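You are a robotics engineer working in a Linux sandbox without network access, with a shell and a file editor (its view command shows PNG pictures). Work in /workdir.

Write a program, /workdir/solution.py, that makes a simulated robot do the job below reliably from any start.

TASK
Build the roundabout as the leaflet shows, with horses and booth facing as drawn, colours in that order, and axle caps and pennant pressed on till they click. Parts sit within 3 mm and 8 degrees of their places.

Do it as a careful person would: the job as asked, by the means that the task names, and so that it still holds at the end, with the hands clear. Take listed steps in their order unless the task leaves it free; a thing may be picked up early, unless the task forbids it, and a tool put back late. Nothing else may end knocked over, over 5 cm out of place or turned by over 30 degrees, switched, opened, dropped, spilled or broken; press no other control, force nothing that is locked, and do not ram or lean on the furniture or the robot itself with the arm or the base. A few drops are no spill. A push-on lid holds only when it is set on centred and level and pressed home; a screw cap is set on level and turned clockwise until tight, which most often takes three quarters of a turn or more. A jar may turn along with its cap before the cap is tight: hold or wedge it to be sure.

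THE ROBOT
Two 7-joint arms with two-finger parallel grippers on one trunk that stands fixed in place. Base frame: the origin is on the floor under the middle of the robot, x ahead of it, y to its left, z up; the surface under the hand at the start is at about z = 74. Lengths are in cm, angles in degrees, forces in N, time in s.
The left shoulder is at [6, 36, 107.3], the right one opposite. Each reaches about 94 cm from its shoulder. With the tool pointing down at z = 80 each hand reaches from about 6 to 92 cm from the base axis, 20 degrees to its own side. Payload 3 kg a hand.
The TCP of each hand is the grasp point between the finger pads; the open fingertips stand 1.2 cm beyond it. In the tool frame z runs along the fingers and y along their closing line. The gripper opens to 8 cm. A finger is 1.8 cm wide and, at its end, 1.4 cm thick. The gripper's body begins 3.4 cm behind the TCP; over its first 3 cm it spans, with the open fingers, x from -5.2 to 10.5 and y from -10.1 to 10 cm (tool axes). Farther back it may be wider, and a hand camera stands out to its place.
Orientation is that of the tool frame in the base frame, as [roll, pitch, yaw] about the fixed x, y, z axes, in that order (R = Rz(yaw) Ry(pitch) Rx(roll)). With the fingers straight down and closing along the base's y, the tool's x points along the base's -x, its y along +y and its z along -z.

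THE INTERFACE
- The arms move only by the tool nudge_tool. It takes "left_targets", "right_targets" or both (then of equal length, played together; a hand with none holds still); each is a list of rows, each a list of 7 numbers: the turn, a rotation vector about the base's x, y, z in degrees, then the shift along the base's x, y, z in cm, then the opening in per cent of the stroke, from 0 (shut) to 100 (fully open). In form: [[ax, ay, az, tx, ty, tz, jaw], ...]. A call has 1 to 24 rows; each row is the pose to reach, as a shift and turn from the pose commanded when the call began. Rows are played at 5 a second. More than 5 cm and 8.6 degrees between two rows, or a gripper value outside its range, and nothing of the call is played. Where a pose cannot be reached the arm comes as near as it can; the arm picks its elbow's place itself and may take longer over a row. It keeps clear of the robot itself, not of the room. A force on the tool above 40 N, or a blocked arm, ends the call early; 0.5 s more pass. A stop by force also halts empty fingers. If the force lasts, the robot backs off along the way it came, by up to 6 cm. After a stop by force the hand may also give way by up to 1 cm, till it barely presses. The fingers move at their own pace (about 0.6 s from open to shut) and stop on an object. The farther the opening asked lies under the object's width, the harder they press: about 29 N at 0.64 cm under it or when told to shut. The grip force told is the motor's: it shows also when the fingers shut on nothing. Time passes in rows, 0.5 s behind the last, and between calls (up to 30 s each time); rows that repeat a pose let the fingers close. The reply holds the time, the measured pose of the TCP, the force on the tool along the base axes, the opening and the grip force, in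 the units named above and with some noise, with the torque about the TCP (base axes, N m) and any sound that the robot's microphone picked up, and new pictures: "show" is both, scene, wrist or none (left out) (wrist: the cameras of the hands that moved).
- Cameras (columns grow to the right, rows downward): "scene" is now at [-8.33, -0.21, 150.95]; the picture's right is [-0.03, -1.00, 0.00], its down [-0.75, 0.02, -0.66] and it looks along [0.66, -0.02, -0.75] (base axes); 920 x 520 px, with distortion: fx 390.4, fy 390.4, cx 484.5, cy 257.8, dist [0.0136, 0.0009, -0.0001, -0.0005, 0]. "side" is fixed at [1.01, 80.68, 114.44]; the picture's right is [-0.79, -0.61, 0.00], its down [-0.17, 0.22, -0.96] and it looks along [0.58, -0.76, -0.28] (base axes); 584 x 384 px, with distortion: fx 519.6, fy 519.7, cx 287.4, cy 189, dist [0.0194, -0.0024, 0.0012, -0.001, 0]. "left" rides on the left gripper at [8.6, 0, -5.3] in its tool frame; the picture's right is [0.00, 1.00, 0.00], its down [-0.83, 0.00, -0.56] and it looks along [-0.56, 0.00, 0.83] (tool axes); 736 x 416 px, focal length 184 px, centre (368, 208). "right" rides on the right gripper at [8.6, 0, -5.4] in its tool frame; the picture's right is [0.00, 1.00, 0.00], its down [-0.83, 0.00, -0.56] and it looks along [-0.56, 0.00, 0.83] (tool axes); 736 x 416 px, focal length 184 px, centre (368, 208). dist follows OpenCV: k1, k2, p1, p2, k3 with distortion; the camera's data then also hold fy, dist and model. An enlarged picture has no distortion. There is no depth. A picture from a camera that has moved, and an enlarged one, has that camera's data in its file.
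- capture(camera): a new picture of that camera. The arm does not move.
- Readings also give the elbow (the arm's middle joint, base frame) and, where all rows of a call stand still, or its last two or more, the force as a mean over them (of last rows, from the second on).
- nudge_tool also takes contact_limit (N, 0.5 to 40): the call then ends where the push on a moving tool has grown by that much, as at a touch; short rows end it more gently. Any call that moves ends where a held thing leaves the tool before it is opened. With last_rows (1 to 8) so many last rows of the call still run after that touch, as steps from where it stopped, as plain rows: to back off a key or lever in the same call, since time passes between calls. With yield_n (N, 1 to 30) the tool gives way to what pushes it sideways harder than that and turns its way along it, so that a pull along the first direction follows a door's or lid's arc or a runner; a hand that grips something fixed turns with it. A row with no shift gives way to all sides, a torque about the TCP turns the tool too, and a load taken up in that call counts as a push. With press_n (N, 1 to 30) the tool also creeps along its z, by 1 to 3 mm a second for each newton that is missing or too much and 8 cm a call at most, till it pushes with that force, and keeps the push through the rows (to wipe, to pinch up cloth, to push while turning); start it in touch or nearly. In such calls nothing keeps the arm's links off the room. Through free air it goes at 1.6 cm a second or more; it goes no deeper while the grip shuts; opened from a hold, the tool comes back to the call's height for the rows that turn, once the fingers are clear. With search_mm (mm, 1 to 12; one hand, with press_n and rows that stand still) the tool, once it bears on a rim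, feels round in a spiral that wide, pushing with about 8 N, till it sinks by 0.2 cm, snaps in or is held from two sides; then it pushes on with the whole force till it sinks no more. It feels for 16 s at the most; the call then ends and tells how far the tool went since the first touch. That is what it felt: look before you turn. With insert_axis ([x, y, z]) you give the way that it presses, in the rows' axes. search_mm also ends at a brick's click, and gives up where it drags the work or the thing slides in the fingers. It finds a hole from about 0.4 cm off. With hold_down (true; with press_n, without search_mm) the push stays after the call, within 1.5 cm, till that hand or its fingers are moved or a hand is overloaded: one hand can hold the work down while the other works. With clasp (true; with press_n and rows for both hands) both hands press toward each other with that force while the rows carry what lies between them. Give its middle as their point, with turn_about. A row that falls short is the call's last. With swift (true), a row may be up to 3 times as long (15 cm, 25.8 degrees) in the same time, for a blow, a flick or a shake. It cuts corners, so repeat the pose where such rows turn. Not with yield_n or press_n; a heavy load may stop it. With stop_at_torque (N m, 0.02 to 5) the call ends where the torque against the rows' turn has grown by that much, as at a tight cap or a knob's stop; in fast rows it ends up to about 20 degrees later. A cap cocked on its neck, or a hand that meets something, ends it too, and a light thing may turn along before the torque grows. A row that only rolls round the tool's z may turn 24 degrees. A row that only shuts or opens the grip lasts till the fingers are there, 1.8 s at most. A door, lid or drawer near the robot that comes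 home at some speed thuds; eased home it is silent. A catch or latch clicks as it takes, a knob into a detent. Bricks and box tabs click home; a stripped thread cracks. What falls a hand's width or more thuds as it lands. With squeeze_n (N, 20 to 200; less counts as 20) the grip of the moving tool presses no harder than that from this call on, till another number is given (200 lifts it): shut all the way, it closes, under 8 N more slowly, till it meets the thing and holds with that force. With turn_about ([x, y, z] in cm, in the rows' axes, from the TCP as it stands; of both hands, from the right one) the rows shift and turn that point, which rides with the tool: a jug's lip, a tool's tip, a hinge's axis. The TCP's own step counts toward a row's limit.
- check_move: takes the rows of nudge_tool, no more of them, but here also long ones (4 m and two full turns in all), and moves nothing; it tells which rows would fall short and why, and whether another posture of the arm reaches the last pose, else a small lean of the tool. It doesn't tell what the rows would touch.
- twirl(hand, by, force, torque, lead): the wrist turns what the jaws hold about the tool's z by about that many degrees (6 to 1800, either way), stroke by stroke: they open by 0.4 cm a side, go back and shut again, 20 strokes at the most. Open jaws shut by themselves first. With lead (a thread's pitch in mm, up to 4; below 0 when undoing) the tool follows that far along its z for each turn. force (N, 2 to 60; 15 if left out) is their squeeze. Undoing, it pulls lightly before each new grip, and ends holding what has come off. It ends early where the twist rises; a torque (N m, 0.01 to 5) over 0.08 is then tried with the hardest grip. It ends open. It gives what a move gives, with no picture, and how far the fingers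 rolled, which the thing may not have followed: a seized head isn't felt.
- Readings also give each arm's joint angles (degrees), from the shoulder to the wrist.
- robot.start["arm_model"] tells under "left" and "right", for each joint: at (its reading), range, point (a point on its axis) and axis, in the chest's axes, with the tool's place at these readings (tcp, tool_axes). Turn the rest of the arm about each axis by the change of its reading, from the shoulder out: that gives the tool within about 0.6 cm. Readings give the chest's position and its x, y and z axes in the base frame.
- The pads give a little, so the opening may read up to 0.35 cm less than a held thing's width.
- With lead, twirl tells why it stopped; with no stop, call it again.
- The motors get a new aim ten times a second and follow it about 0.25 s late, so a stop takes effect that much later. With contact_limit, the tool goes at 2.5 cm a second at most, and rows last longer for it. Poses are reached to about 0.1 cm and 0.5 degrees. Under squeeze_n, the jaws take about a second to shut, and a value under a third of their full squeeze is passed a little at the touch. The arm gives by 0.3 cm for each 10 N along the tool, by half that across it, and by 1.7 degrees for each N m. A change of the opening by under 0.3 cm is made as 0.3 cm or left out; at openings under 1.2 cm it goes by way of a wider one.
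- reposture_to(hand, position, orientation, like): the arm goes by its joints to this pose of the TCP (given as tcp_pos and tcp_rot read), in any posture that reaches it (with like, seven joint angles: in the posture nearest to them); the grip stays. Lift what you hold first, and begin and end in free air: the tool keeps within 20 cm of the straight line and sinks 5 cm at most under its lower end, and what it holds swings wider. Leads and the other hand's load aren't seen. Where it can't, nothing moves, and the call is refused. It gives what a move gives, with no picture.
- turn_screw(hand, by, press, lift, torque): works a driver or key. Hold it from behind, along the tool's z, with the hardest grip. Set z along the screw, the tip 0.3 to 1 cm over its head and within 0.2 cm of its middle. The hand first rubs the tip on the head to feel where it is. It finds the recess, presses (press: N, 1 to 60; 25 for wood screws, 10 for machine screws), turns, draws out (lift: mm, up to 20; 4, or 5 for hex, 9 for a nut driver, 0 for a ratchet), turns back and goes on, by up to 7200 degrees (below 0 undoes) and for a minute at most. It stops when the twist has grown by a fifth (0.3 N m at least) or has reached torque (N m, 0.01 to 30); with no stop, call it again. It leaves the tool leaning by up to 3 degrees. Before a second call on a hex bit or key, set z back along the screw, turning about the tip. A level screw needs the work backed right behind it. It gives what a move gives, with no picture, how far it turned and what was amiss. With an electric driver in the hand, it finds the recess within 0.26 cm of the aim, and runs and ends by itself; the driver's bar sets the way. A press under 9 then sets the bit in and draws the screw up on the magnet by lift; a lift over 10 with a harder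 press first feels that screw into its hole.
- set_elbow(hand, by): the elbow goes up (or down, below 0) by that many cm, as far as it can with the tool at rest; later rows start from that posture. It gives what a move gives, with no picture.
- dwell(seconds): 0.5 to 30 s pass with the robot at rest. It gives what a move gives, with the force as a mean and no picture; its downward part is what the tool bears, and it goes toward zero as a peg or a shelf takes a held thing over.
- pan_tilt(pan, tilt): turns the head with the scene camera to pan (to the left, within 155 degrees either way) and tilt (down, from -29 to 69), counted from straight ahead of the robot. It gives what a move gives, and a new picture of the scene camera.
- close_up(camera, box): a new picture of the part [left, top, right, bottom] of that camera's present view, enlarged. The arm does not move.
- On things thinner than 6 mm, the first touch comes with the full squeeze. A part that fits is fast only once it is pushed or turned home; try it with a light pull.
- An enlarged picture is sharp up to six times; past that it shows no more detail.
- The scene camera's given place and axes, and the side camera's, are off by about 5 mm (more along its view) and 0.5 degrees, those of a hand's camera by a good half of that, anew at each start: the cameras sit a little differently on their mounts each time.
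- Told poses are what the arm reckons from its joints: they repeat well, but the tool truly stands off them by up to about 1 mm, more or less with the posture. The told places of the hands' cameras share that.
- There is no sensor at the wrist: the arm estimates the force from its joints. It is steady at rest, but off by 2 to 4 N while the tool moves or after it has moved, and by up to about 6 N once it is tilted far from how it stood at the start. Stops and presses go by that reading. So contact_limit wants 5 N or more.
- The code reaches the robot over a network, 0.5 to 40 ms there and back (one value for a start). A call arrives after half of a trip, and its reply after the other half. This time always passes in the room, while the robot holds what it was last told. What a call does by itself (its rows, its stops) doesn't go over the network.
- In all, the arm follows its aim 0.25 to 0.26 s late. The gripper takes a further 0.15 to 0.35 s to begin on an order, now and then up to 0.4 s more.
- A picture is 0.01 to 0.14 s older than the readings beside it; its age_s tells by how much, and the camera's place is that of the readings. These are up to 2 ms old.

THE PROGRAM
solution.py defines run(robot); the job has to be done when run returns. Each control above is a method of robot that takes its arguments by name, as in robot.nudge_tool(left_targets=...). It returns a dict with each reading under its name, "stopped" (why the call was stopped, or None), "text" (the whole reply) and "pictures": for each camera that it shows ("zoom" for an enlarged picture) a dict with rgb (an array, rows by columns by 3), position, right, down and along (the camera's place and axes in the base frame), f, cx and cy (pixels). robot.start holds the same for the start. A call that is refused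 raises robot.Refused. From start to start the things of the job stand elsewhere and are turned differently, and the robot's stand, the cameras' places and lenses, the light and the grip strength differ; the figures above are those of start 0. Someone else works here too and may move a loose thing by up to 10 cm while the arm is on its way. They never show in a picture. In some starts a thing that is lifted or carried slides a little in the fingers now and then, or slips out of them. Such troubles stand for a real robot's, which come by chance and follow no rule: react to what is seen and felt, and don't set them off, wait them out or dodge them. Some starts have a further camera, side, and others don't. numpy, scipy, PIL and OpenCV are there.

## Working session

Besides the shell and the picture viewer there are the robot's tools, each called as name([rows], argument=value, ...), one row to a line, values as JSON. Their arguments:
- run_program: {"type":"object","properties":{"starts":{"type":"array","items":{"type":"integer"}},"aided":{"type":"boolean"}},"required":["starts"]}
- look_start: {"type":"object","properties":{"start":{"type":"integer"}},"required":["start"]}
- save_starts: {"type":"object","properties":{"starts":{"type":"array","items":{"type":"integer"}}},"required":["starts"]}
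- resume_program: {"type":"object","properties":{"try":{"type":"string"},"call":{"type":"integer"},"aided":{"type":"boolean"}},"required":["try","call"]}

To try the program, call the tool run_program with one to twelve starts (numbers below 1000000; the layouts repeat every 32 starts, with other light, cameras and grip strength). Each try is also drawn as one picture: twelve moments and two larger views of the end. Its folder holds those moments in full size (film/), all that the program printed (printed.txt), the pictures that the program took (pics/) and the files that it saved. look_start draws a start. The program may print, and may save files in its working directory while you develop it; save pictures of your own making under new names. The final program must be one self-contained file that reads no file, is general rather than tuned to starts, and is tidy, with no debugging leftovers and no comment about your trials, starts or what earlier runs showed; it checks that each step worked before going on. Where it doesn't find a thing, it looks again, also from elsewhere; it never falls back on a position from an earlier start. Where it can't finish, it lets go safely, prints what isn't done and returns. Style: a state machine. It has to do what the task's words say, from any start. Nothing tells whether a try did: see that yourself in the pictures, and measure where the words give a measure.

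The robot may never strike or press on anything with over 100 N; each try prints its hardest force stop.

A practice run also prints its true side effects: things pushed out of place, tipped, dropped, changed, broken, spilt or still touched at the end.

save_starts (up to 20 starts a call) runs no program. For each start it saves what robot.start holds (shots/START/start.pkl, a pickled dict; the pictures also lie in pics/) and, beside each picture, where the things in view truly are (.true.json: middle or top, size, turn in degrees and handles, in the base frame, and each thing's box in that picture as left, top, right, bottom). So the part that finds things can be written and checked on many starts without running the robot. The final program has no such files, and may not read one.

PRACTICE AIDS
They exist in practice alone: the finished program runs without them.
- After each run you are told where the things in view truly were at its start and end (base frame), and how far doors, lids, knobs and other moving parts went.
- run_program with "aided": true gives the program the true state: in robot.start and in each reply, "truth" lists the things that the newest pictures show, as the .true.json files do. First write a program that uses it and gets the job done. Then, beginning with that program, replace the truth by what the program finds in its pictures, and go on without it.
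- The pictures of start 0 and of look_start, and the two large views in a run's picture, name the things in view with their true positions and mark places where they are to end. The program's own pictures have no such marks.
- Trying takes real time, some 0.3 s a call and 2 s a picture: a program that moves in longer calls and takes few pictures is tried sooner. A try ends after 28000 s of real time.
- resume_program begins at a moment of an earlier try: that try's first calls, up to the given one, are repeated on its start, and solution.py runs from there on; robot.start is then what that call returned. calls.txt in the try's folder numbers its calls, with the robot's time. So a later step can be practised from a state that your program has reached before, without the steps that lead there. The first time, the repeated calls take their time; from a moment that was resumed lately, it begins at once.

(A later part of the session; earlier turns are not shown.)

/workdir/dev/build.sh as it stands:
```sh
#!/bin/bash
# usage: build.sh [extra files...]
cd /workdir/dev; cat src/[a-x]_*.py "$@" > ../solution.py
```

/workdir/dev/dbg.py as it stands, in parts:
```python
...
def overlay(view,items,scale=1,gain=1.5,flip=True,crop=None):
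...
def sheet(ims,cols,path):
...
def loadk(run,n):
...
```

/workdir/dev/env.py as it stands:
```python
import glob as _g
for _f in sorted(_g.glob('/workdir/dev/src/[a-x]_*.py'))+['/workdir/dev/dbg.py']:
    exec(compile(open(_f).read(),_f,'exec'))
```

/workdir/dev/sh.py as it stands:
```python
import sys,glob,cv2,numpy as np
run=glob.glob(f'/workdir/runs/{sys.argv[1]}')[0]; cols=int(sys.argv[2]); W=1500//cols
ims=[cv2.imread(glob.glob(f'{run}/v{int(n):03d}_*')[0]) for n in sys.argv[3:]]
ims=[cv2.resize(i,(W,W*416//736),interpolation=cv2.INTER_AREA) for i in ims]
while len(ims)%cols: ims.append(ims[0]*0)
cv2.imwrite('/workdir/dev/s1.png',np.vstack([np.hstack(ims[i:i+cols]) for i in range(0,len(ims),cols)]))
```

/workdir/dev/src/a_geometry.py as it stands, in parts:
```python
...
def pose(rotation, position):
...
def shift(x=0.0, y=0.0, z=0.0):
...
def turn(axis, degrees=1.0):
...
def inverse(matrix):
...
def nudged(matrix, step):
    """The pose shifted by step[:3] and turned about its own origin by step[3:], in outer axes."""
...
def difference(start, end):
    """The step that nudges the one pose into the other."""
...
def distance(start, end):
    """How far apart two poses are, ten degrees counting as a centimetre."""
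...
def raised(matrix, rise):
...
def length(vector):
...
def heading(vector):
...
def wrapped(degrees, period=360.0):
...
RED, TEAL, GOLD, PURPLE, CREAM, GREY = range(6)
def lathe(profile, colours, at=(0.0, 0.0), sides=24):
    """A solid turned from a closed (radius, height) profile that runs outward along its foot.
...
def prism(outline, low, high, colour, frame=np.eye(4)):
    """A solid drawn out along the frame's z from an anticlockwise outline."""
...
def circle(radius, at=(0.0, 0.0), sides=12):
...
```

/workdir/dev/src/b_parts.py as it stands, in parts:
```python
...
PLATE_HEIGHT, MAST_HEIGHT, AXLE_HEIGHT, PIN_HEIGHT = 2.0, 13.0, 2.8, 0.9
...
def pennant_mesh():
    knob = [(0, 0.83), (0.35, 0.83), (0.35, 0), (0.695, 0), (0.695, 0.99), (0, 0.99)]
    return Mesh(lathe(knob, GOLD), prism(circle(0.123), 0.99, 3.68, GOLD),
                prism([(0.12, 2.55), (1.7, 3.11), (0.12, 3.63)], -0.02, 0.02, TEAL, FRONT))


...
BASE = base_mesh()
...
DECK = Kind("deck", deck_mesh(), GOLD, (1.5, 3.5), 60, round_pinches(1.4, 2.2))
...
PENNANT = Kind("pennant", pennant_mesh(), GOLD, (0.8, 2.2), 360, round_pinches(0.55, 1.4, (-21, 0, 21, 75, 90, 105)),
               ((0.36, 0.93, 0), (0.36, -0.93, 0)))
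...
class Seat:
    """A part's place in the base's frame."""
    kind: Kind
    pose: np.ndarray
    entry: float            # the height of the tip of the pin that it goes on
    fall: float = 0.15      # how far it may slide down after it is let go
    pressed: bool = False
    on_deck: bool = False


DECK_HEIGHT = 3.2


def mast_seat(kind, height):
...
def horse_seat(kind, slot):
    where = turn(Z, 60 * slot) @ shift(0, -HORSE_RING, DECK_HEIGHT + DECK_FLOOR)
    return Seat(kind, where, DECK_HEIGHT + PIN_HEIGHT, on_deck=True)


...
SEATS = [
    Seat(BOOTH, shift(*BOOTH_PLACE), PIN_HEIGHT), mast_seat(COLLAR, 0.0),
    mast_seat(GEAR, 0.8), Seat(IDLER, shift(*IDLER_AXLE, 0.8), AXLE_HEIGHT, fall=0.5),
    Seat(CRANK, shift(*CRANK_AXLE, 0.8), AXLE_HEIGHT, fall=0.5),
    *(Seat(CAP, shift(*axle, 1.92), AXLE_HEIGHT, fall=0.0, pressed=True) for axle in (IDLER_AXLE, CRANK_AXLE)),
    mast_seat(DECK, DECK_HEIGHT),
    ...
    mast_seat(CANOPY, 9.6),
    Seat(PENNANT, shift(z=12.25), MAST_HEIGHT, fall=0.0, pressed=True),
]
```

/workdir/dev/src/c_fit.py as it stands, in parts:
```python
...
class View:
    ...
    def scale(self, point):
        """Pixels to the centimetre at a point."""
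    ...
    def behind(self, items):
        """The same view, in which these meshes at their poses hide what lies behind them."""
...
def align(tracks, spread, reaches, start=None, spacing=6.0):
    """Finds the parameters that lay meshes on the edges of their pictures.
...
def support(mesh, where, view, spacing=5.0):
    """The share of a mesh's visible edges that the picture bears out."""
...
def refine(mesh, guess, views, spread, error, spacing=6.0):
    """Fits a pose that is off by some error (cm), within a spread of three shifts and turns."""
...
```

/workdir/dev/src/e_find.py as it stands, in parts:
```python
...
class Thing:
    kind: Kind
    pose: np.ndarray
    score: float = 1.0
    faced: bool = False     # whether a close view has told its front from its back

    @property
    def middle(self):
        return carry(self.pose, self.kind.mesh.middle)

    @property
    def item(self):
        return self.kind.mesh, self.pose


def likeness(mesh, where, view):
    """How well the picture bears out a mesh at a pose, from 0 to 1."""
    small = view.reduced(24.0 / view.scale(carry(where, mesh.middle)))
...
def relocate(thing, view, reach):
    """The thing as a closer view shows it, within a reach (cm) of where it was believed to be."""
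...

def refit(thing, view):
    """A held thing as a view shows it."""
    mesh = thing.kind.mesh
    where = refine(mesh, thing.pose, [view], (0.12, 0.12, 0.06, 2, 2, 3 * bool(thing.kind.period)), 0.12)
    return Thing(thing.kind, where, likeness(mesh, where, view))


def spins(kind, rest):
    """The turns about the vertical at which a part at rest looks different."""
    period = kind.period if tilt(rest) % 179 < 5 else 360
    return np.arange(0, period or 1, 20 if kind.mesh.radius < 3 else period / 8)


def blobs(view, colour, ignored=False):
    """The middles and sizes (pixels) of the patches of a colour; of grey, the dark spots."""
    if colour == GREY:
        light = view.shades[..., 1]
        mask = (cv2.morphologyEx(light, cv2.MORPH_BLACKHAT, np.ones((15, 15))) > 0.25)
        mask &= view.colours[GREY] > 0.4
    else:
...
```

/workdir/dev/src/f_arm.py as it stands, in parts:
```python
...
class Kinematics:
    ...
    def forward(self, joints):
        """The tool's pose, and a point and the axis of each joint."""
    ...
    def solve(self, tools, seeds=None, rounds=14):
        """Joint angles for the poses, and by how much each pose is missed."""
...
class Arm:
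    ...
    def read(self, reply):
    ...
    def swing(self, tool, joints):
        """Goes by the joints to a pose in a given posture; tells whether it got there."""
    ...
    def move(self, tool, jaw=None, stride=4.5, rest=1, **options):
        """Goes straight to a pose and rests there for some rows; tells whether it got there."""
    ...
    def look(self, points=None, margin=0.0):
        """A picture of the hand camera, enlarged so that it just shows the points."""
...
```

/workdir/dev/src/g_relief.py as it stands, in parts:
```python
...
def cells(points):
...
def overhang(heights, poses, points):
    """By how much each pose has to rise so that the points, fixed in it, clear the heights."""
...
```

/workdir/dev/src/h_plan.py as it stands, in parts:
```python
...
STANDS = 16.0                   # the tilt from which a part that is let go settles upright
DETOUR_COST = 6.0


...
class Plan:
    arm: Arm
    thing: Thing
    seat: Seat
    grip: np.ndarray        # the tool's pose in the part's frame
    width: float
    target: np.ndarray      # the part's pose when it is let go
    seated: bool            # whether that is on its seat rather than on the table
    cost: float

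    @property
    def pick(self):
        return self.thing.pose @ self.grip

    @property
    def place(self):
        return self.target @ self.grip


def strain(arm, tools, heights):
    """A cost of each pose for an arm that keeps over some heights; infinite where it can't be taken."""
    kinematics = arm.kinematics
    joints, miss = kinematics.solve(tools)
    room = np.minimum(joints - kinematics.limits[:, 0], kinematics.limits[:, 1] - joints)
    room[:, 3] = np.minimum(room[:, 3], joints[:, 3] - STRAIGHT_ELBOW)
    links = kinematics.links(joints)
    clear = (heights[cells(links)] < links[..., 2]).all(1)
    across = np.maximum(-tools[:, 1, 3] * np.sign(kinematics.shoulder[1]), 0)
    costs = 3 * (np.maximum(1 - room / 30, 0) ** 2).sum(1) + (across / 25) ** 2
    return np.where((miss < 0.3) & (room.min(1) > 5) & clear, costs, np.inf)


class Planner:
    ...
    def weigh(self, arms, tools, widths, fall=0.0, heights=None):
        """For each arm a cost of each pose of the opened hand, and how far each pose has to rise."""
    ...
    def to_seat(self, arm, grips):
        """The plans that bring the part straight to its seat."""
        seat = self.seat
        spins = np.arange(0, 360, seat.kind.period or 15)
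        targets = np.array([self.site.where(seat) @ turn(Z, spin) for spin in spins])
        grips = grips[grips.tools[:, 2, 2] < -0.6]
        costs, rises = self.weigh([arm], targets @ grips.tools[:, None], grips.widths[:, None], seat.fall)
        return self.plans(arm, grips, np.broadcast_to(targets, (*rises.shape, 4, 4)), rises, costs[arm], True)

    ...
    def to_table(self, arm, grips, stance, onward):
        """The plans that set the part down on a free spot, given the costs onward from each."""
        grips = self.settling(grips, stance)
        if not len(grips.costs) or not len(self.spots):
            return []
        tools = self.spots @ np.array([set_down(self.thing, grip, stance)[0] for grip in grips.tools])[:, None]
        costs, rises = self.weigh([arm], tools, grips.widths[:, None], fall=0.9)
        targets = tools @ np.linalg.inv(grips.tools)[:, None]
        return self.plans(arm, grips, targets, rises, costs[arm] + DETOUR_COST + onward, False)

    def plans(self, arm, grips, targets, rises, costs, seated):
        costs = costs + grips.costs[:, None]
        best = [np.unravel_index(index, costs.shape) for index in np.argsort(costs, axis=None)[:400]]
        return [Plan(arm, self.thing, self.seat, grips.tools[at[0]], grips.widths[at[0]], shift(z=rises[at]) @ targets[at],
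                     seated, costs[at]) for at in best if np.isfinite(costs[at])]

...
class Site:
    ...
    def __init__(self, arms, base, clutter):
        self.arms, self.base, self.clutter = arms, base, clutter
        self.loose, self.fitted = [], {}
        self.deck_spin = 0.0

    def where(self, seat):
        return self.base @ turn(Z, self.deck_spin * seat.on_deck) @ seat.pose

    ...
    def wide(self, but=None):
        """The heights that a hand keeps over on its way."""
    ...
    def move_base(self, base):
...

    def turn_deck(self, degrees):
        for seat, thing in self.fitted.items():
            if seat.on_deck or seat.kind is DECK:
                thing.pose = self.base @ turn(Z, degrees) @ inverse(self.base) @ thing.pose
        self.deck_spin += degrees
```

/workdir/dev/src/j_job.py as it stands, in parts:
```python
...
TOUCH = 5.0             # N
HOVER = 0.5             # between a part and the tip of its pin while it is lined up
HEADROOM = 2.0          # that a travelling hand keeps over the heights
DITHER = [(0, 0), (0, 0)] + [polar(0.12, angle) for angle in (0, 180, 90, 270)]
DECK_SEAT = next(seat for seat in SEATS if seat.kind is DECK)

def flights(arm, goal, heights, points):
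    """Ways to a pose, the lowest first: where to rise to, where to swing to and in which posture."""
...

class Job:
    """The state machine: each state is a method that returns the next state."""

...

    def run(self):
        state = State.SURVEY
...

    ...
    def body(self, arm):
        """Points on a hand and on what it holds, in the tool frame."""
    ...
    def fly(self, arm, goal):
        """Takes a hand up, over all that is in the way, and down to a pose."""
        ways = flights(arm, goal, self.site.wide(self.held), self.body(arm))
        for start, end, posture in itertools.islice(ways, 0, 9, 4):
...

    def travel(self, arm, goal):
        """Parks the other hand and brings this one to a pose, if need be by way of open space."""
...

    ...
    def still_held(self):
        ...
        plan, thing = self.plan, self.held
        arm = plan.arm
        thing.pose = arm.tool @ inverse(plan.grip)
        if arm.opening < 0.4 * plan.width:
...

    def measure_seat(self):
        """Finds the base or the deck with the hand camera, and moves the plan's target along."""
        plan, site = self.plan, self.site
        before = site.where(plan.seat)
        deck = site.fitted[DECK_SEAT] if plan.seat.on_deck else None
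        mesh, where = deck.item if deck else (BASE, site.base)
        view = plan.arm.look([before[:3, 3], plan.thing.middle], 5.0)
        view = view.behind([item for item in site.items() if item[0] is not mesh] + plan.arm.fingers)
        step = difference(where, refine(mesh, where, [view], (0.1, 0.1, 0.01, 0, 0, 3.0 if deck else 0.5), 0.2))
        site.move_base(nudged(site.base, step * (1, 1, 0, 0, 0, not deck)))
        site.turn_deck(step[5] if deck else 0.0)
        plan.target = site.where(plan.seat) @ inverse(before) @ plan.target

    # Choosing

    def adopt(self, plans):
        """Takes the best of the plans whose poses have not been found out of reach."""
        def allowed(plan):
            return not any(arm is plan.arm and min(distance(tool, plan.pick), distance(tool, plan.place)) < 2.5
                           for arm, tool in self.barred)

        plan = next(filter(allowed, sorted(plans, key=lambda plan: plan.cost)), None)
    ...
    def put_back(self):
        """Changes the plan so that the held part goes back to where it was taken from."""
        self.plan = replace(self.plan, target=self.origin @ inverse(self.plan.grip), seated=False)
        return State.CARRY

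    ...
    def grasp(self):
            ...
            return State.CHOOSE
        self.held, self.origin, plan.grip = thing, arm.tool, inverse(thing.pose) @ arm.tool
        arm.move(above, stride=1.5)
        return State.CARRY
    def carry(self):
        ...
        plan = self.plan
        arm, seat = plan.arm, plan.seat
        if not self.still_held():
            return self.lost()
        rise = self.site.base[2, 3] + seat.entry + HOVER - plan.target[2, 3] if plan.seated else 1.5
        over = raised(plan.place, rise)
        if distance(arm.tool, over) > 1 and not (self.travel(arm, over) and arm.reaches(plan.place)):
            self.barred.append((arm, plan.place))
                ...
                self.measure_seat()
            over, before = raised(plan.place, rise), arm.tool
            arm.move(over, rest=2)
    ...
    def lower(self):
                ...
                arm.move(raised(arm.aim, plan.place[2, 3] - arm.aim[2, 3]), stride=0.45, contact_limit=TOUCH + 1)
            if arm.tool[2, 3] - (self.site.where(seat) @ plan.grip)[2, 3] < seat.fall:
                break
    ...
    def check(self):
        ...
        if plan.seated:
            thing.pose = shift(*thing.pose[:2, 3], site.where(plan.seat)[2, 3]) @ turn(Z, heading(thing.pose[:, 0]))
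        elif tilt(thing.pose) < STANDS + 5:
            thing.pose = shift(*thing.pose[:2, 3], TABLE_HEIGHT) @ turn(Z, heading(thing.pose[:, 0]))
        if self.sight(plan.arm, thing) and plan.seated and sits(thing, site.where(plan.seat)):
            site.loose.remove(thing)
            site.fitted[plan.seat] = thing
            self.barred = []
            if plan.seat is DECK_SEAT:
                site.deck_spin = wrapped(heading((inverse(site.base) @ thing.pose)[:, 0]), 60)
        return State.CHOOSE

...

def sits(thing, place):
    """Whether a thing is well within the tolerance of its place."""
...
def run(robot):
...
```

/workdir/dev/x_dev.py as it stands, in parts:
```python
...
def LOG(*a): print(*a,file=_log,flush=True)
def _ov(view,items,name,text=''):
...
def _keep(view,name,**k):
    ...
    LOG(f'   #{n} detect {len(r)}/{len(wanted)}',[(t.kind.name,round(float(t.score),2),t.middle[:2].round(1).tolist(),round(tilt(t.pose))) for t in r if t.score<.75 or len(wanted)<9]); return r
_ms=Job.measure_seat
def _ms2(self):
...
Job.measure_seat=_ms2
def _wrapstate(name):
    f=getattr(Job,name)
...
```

View /workdir/runs/020_start3/film.png

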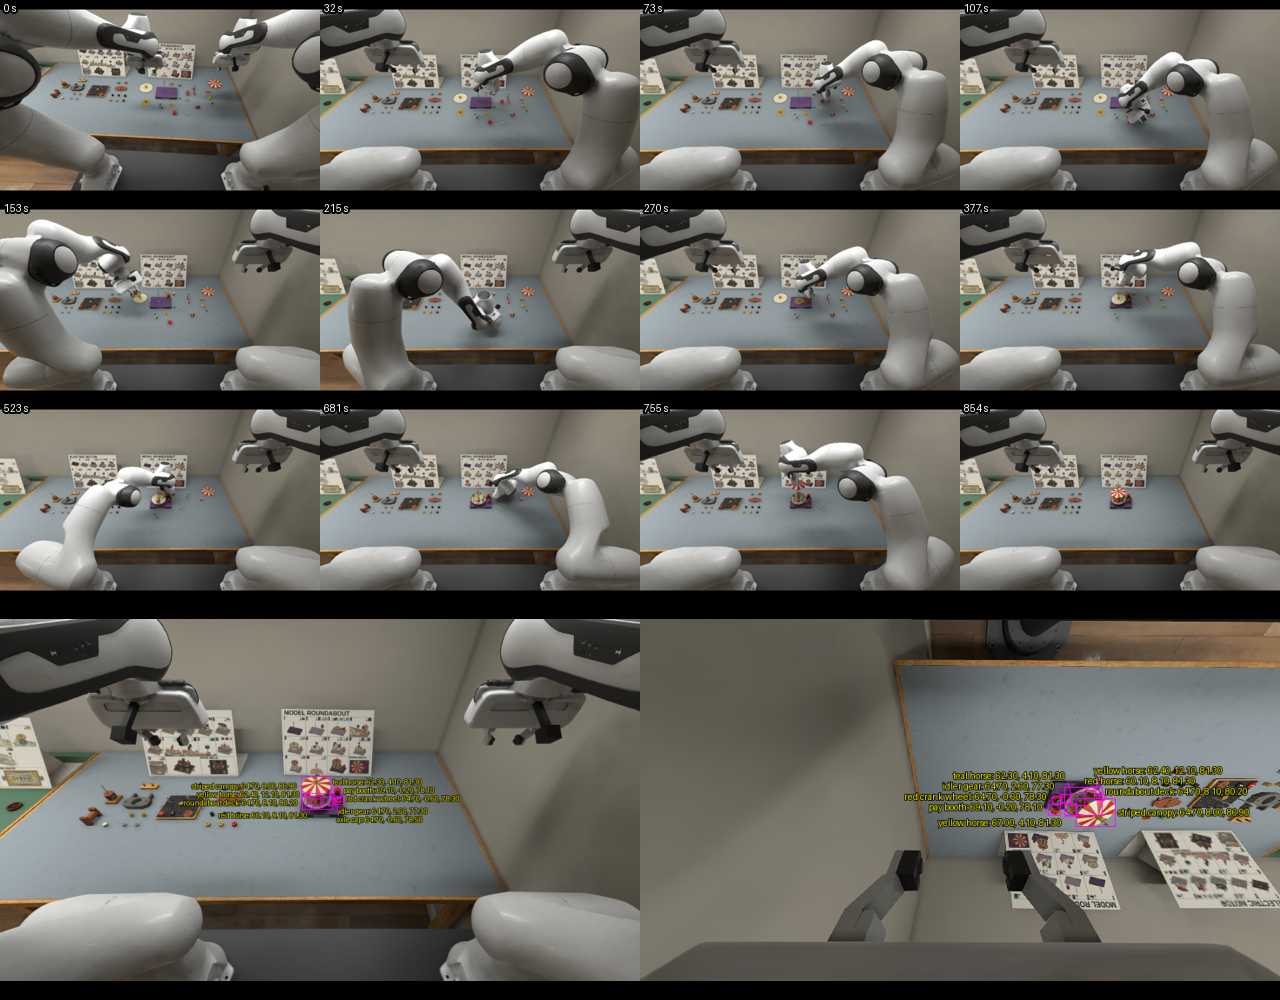

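```bash
cd /workdir/dev; python sh.py '020*' 2 63 64 129 130; grep -n "#6[2-4] \|#12[89] \|#13[0-3] " /workdir/runs/020*/log.txt
```

```text
125:   #62 refit yellow horse 0.86 moved [ 0.07 -0.01 -0.    0.49 -0.05 -0.16] at [ 60.85 -28.51  75.92] yaw 14.6 tilt 0.4 
126:   #63 refit yellow horse 0.84 moved [ 0.02  0.02 -0.    0.09 -0.07  0.18] at [66.99  4.24 80.6 ] yaw 30.5 tilt 0.1 
127:   #64 seat [ 0.05  0.03  0.    0.    0.   -0.96] 0.46
248:   #128 refit pennant 0.68 moved [ 0.02 -0.03  0.02  0.27 -0.22  0.19] at [48.01  0.11 76.04] yaw -63.8 tilt 0.3 
249:   #129 refit pennant 0.67 moved [ 0.01 -0.01  0.   -0.39 -0.19  0.04] at [64.71  8.03 89.47] yaw -90.1 tilt 0.5 
250:   #130 seat [ 0.01  0.    0.    0.    0.   -0.  ] 0.41
253:   #131 refit pennant 0.69 moved [-0.   -0.01 -0.   -0.17  0.03 -0.1 ] at [64.67  8.02 89.49] yaw -90.7 tilt 0.2 
254:   #132 refit pennant 0.70 moved [-0.   -0.01 -0.   -0.02  0.12 -0.05] at [64.67  8.02 89.48] yaw -90.8 tilt 0.3 
255:   #133 seat [-0.  0. -0.  0.  0.  0.] 0.43
```

View /workdir/dev/s1.png

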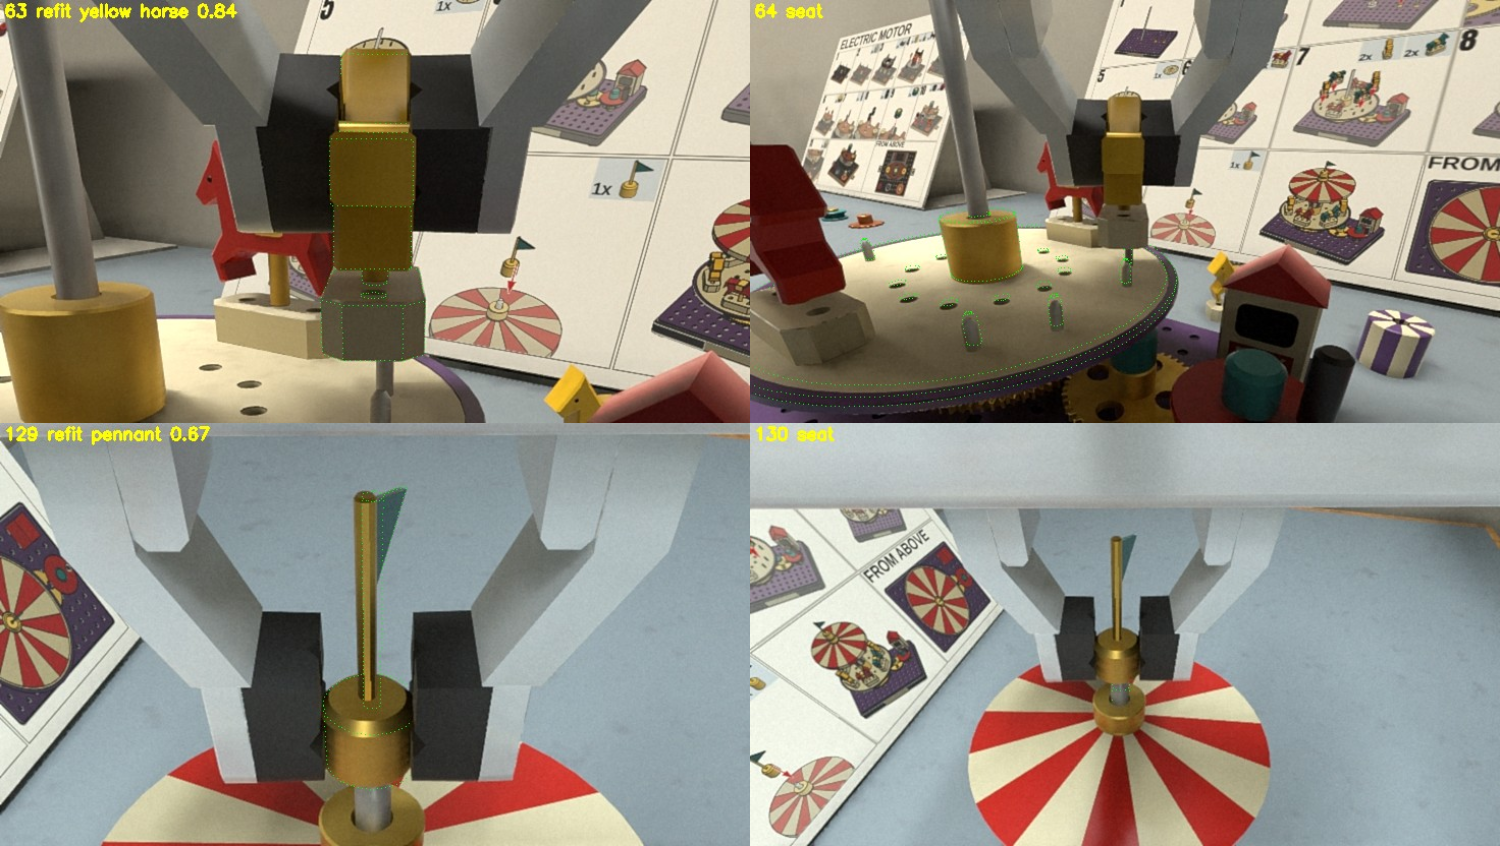

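```bash
cd /workdir/dev; cat > t25.py <<'E'
from env import *
v=loadk('020*',129); a=overlay(v,[(PENNANT.mesh,v.pic['found'])],2,1.3,crop=300)
print((inverse(v.tool)@v.pic['found'])[:3,3])
v=loadk('020*',64); g=v.pic['guess']
r=refine(DECK.mesh,g,[v],(0.1,0.1,0.07,1.2,1.2,3),0.4); print(difference(g,r),support(DECK.mesh,r,v))
b=overlay(v,[(DECK.mesh,r)],2,1.3)[:,:900]
sheet([np.hstack([a,b])],1,'s1.png')
E
python t25.py
```

```text
[-0.046 -0.059  1.346]
[-0.026 -0.07  -0.055  0.307 -0.056 -1.236] 0.8927214091885692
```

View /workdir/dev/s1.png

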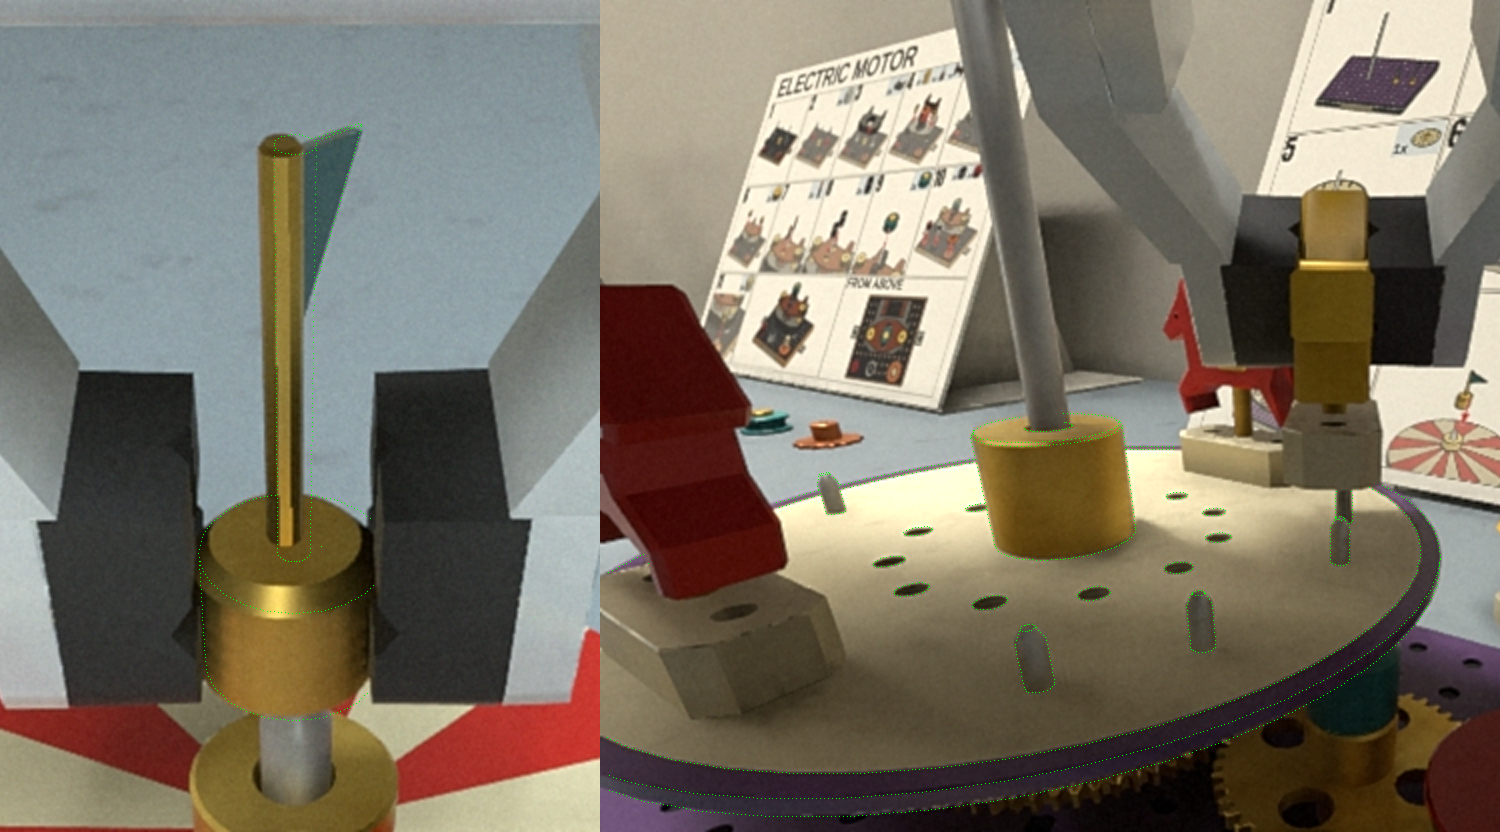

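```bash
cd /workdir/dev; python - <<'E'
def sub(p,*pairs):
    s=open(p).read()
    for a,b in pairs:
        assert s.count(a)==1,(p,a,s.count(a))
        s=s.replace(a,b)
    open(p,'w').write(s)
def between(p,start,end,new):
    s=open(p).read(); a=s.index(start); b=s.index(end,a) if end else len(s); open(p,'w').write(s[:a]+new+s[b:])
open('ed.py','w').write('''def sub(p,*pairs):
    p='/workdir/dev/'+p; s=open(p).read()
    for a,b in pairs:
        assert s.count(a)==1,(p,a,s.count(a))
        s=s.replace(a,b)
    open(p,'w').write(s)
def between(p,start,end,new):
    p='/workdir/dev/'+p; s=open(p).read(); a=s.index(start); b=s.index(end,a) if end else len(s); open(p,'w').write(s[:a]+new+s[b:])
''')
sub('src/b_parts.py',("(0.695, 0), (0.695, 0.99), (0, 0.99)]","(0.7, 0), (0.7, 0.96), (0.57, 1.1), (0, 1.1)]"),
 ("prism(circle(0.123), 0.99, 3.68, GOLD),","lathe([(0, 1.1), (0.13, 1.1), (0.13, 3.66), (0.07, 3.72), (0, 3.72)], GOLD, sides=12),"),
 ("    on_deck: bool = False\n","    on_deck: bool = False\n\n    @property\n    def on_mast(self):\n        return self.entry == MAST_HEIGHT\n"),
 ("    where = turn(Z, 60 * slot)","    where = turn(Z, 60 * slot)"),
 ("DECK_HEIGHT = 3.2\n","DECK_HEIGHT = 3.2\n"),
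 ("    Seat(PENNANT, shift(z=12.25), MAST_HEIGHT, fall=0.0, pressed=True),\n]\n","    Seat(PENNANT, shift(z=12.25), MAST_HEIGHT, fall=0.0, pressed=True),\n]\nDECK_SEAT = next(seat for seat in SEATS if seat.kind is DECK)\n"))
between('src/e_find.py','def refit(','def spins(','''def refit(thing, view):
    """A held thing as a view shows it. The fingers centre it, but it can slide between them."""
    mesh, back = thing.kind.mesh, inverse(view.tool)
    local = copy.copy(view)
    local.camera = back @ view.camera
    where = view.tool @ refine(mesh, back @ thing.pose, [local], (0.12, 0.04, 0.08, 1, 2, 2), 0.12)
    return replace(thing, pose=where, score=likeness(mesh, where, view))


def track(items, screens, view, spread):
    """The small motion of the first of some items, which move as one, that fits them to a view."""
    origin, back = items[0][1], inverse(view.camera)
    tracks = [(item[0], view.behind([other for other in items + screens if other is not item]),
               lambda step, local=inverse(origin) @ item[1]: back @ nudged(origin, step) @ local) for item in items]
    reaches = np.geomspace(np.clip(0.35 * view.scale(origin[:3, 3]), 4, 40), 2, 6)
    return align(tracks, spread, reaches, spacing=8.0)


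''')
sub('src/h_plan.py',("""    target: np.ndarray      # the part's pose when it is let go
    seated: bool            # whether that is on its seat rather than on the table
""","""    frame: np.ndarray       # the pose of its seat, or None if it is only set down on the table
    stance: np.ndarray      # the part's pose when it is let go, in that frame or else the robot's
"""),
("""    @property
    def pick(self):""","""    @property
    def seated(self):
        return self.frame is not None

    @property
    def pick(self):"""),
("return self.target @ self.grip","return (self.frame if self.seated else np.eye(4)) @ self.stance @ self.grip"),
("""        seat = self.seat
        spins = np.arange(0, 360, seat.kind.period or 15)
        targets = np.array([self.site.where(seat) @ turn(Z, spin) for spin in spins])
""","""        seat, frame = self.seat, self.site.where(self.seat)
        stances = np.array([turn(Z, spin) for spin in range(0, 360, seat.kind.period or 15)])
"""),
("self.weigh([arm], targets @ grips.tools[:, None], grips.widths[:, None], seat.fall)","self.weigh([arm], frame @ stances @ grips.tools[:, None], grips.widths[:, None], seat.fall)"),
("self.plans(arm, grips, np.broadcast_to(targets, (*rises.shape, 4, 4)), rises, costs[arm], True)","self.plans(arm, grips, frame, np.broadcast_to(stances, (*rises.shape, 4, 4)), rises, costs[arm])"),
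("""        targets = tools @ np.linalg.inv(grips.tools)[:, None]
        return self.plans(arm, grips, targets, rises, costs[arm] + DETOUR_COST + onward, False)""","""        stances = tools @ np.linalg.inv(grips.tools)[:, None]
        return self.plans(arm, grips, None, stances, rises, costs[arm] + DETOUR_COST + onward)"""),
("def plans(self, arm, grips, targets, rises, costs, seated)","def plans(self, arm, grips, frame, stances, rises, costs)"),
("""grips.widths[at[0]], shift(z=rises[at]) @ targets[at],
                     seated, costs[at])""","""grips.widths[at[0]], frame,
                     raised(stances[at], rises[at]), costs[at])"""),
("        self.deck_spin = 0.0\n",""),
("        return self.base @ turn(Z, self.deck_spin * seat.on_deck) @ seat.pose","""        if seat.on_deck:
            return self.fitted[DECK_SEAT].pose @ inverse(DECK_SEAT.pose) @ seat.pose
        return self.base @ seat.pose"""))
between('src/h_plan.py','    def turn_deck(',None,'''    def move_deck(self, deck):
        motion = deck @ inverse(self.fitted[DECK_SEAT].pose)
        for seat, thing in self.fitted.items():
            if seat.on_deck or seat is DECK_SEAT:
                thing.pose = motion @ thing.pose
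''')
J='src/j_job.py'
between(J,'DECK_SEAT = next','class Job:','''

def flight(arm, goal, lowest, heights, points):
    """The lowest clear way to a pose: where to rise to, and the poses and postures to swing through."""
    kinematics = arm.kinematics
    postures = np.array([arm.joints, kinematics.solve([goal])[0][0]])
    for level in np.arange(lowest, max(lowest, 118) + 1, 2.0):
        start, end = (raised(tool, max(level - tool[2, 3], 0)) for tool in (arm.aim, goal))
        postures, misses = kinematics.solve([start, end], postures, rounds=6)
        path = np.linspace(*postures, 40)
        links = kinematics.links(path)
        if (misses.max() < 0.3 and (heights[cells(links)] < links[..., 2]).all()
                and overhang(heights, kinematics.forward(path)[0], points).max() < -HEADROOM):
            hops = np.linspace(*postures, int(np.abs(postures[1] - postures[0]).max() / LONGEST_HOP) + 2)[1:]
            return start, list(zip([*kinematics.forward(hops)[0][:-1], end], hops))
    return None, []


''')
sub(J,("DITHER = [","LONGEST_HOP = 130.0     # degrees that a joint turns in one swing\nDITHER = ["),
("self.plan = replace(self.plan, target=self.origin @ inverse(self.plan.grip), seated=False)","self.plan = replace(self.plan, frame=None, stance=self.origin @ inverse(self.plan.grip))"),
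("""        self.held, self.origin, plan.grip = thing, arm.tool, inverse(thing.pose) @ arm.tool
""","""        gripped = inverse(arm.tool) @ thing.pose
        gripped[1, 3] = inverse(plan.grip)[1, 3]
        self.held, self.origin, plan.grip = thing, arm.tool, inverse(gripped)
"""),
("""        rise = self.site.base[2, 3] + seat.entry + HOVER - plan.target[2, 3] if plan.seated else 1.5
        over = raised(plan.place, rise)
""","""        over = plan.over
"""),
("over, before = raised(plan.place, rise), arm.tool","over, before = plan.over, arm.tool"),
("        arm, seat = plan.arm, plan.seat\n        if not self.still_held","        arm = plan.arm\n        if not self.still_held"),
("(self.site.where(seat) @ plan.grip)[2, 3]","(plan.frame @ plan.grip)[2, 3]"),
("HOVER = 0.5             # between a part and the tip of its pin while it is lined up\n",""),
("site.where(plan.seat)[2, 3]) @ turn(Z, heading(thing.pose[:, 0]))","plan.frame[2, 3]) @ turn(Z, heading(thing.pose[:, 0]))"),
("sits(thing, site.where(plan.seat)):","sits(thing, plan.frame):"),
("""            site.fitted[plan.seat] = thing
""","""            thing.pose = site.where(plan.seat) @ turn(Z, twist(thing, plan.frame))
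            site.fitted[plan.seat] = thing
"""),
("""            if plan.seat is DECK_SEAT:
                site.deck_spin = wrapped(heading((inverse(site.base) @ thing.pose)[:, 0]), 60)
""",""))
between(J,'        ways = flights(','    def travel(','''        heights, points = self.site.wide(self.held), self.body(arm)
        for lowest in (min(arm.aim[2, 3], goal[2, 3]), 106):
            start, hops = flight(arm, goal, lowest, heights, points)
            if hops and arm.move(start, rest=0) and all(arm.swing(*hop) for hop in hops):
                return distance(arm.aim, goal) < 0.05 or arm.move(goal, stride=2.5)
        return False

''')
between(J,'    def measure_seat(','    # Choosing','''    def measure_seat(self):
        """Finds the deck, or else the base with what is on its mast, and so the plan's seat."""
        plan, site = self.plan, self.site
        arm, seat, frame = plan.arm, plan.seat, site.where(plan.seat)
        if seat.on_deck:
            group, spread = [site.fitted[DECK_SEAT]], (0.1, 0.1, 0.07, 1.0, 1.0, 3.0)
        else:
            group = [thing for other, thing in site.fitted.items() if other.on_mast]
            spread = (0.15, 0.15, 0.07, 0.2, 0.2, 0.7)
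        items = [(BASE, site.base)] * (not seat.on_deck) + [thing.item for thing in group]
        screens = [thing.item for thing in (*site.fitted.values(), *site.loose) if thing not in group] + arm.fingers
        origin = items[0][1]
        view = arm.look([frame[:3, 3], plan.thing.middle, origin[:3, 3]], 5.5)
        step = track(items, screens, view, spread)
        plan.frame = nudged(origin, step) @ inverse(origin) @ frame
        if seat.on_deck:
            site.move_deck(nudged(origin, step))
        else:
            site.move_base(nudged(origin, step * (1, 1, 0, 0, 0, 1)))

''')
between(J,'def sits(','def run(','''def twist(thing, place):
    """By how much a thing is turned from the nearest of the ways in which it looks right in its place."""
    period = thing.kind.period
    return wrapped(heading((inverse(place) @ thing.pose)[:, 0]), period) if period else 0.0


def sits(thing, place):
    """Whether a thing is well within the tolerance of its place."""
    return length((thing.pose - place)[:3, 3]) < 0.25 and abs(twist(thing, place)) < 7


''')
sub('src/h_plan.py',("""

def strain(""","""
    @property
    def over(self):
        \"\"\"The tool's pose in which the part is lined up before it is lowered.\"\"\"
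        if not self.seated:
            return raised(self.place, 1.5)
        rise = self.seat.entry + HOVER - self.seat.pose[2, 3] - self.stance[2, 3]
        return self.frame @ raised(self.stance, rise) @ self.grip


def strain("""),("DETOUR_COST = 6.0\n","HOVER = 0.5                     # between a part and the tip of its pin while it is lined up\nDETOUR_COST = 6.0\n"))
between('x_dev.py','_ms=Job.measure_seat','def _wrapstate','''_track=track
def track(items,screens,view,spread):
    step=_track(items,screens,view,spread); o=items[0][1]; M=nudged(o,step)@inverse(o); v=view.behind(screens+[(m,M@w) for m,w in items])
    n=_ov(v,[(m,M@w) for m,w in items],'seat'); _keep(view.behind(screens),f'k{n:03d}',guess=o,found=M@o)
    LOG(f'   #{n} seat',step,f'{max(support(m,M@w,v) for m,w in items):.2f}'); return step
''')
E
sed -n '/def place/,/def strain/p' src/h_plan.py
cat > t25.py <<'E'
from env import *
ims=[]
for n in (123,126,128,129):
    v=loadk('020*',n); t=Thing(PENNANT,v.pic['found']); r=refit(t,v) if n>=128 else relocate(t,v,.3); print(n,v.pic['kind'],r.score,(inverse(v.tool)@r.pose)[:3,3])
    ims.append(overlay(v,[r.item],2,1.3,crop=200))
sheet(ims,4,'s1.png')
E
python t25.py
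```

```text
    def place(self):
        return (self.frame if self.seated else np.eye(4)) @ self.stance @ self.grip

    @property
    def over(self):
        """The tool's pose in which the part is lined up before it is lowered."""
        if not self.seated:
            return raised(self.place, 1.5)
        rise = self.seat.entry + HOVER - self.seat.pose[2, 3] - self.stance[2, 3]
        return self.frame @ raised(self.stance, rise) @ self.grip


def strain(arm, tools, heights):
123 pennant 0.8857035544452189 [-1.545 -0.061  2.585]
126 pennant 0.7928111177789731 [2.745 0.027 6.091]
128 pennant 0.6803943256534699 [-0.04  -0.065  1.342]
129 pennant 0.6839696648638377 [-0.053 -0.067  1.343]
```

View /workdir/dev/s1.png

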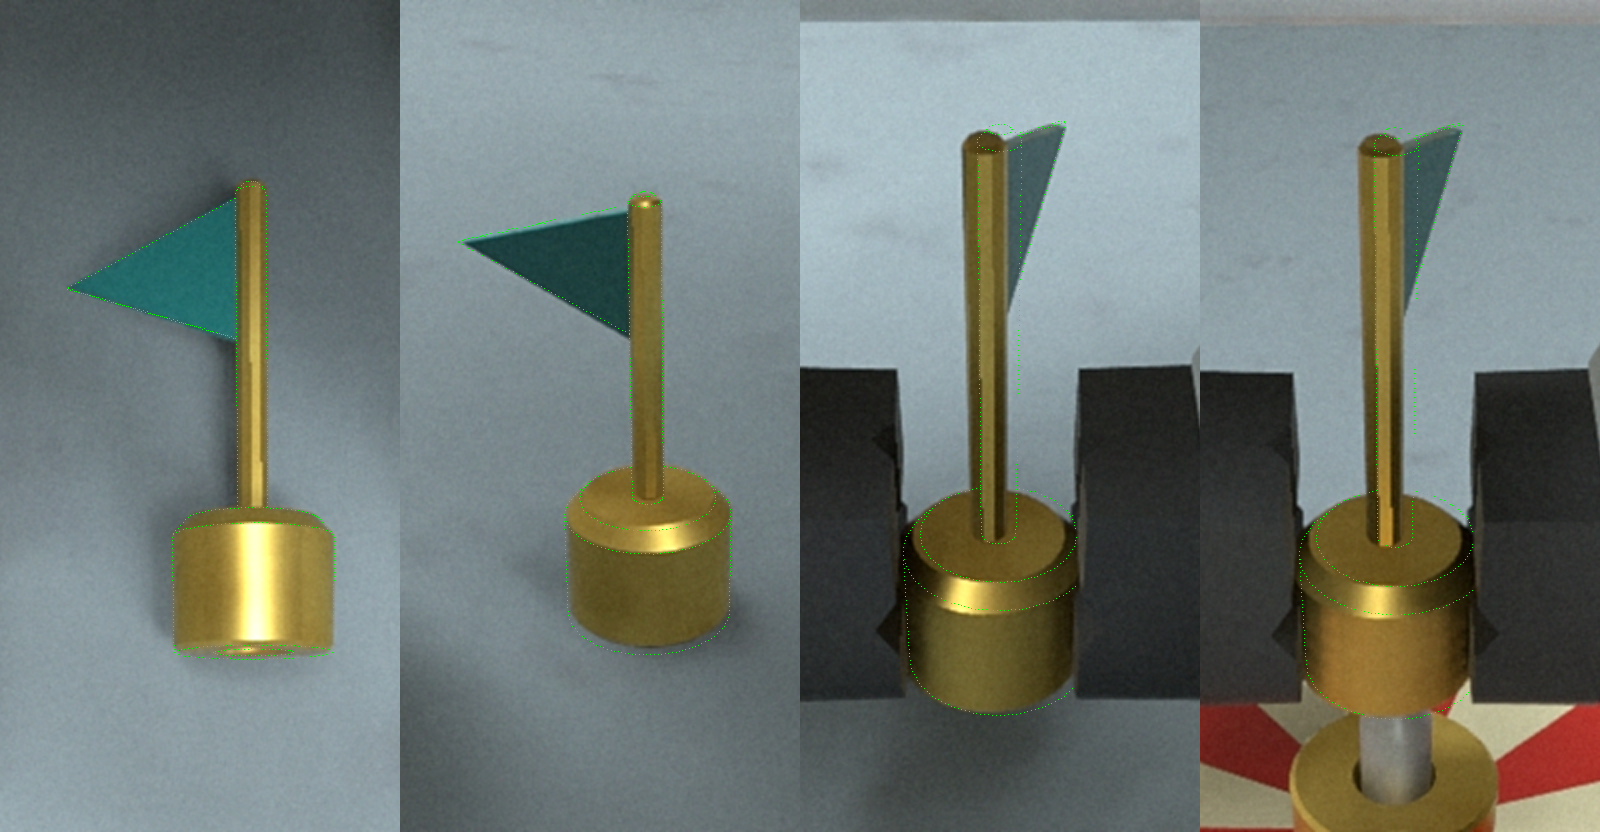

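```bash
cd /workdir/dev; python - <<'E'
from ed import *
sub('src/b_parts.py',("(0.7, 0), (0.7, 0.96)","(0.65, 0), (0.7, 0.05), (0.7, 0.96)"))
sub('src/e_find.py',("""    where = view.tool @ refine(mesh, back @ thing.pose, [local], (0.12, 0.04, 0.08, 1, 2, 2), 0.12)
    return replace(thing, pose=where, score=likeness(mesh, where, view))
""","""    fits = [view.tool @ refine(mesh, shift(y=aside) @ back @ thing.pose, [local], (0.12, 0.05, 0.08, 1, 2, 2), error)
            for aside, error in ((0, 0.12), (-0.06, 0.05), (0.06, 0.05))]
    return max((replace(thing, pose=where, score=likeness(mesh, where, view)) for where in fits),
               key=lambda fit: fit.score)
"""))
E
python t25.py; ./build.sh x_dev.py
```

```text
123 pennant 0.8689475066765049 [-1.544 -0.063  2.586]
126 pennant 0.8370180099193852 [2.712 0.027 6.111]
128 pennant 0.8277202282481424 [-0.048  0.003  1.368]
129 pennant 0.8414621712459258 [-0.061  0.008  1.369]
```

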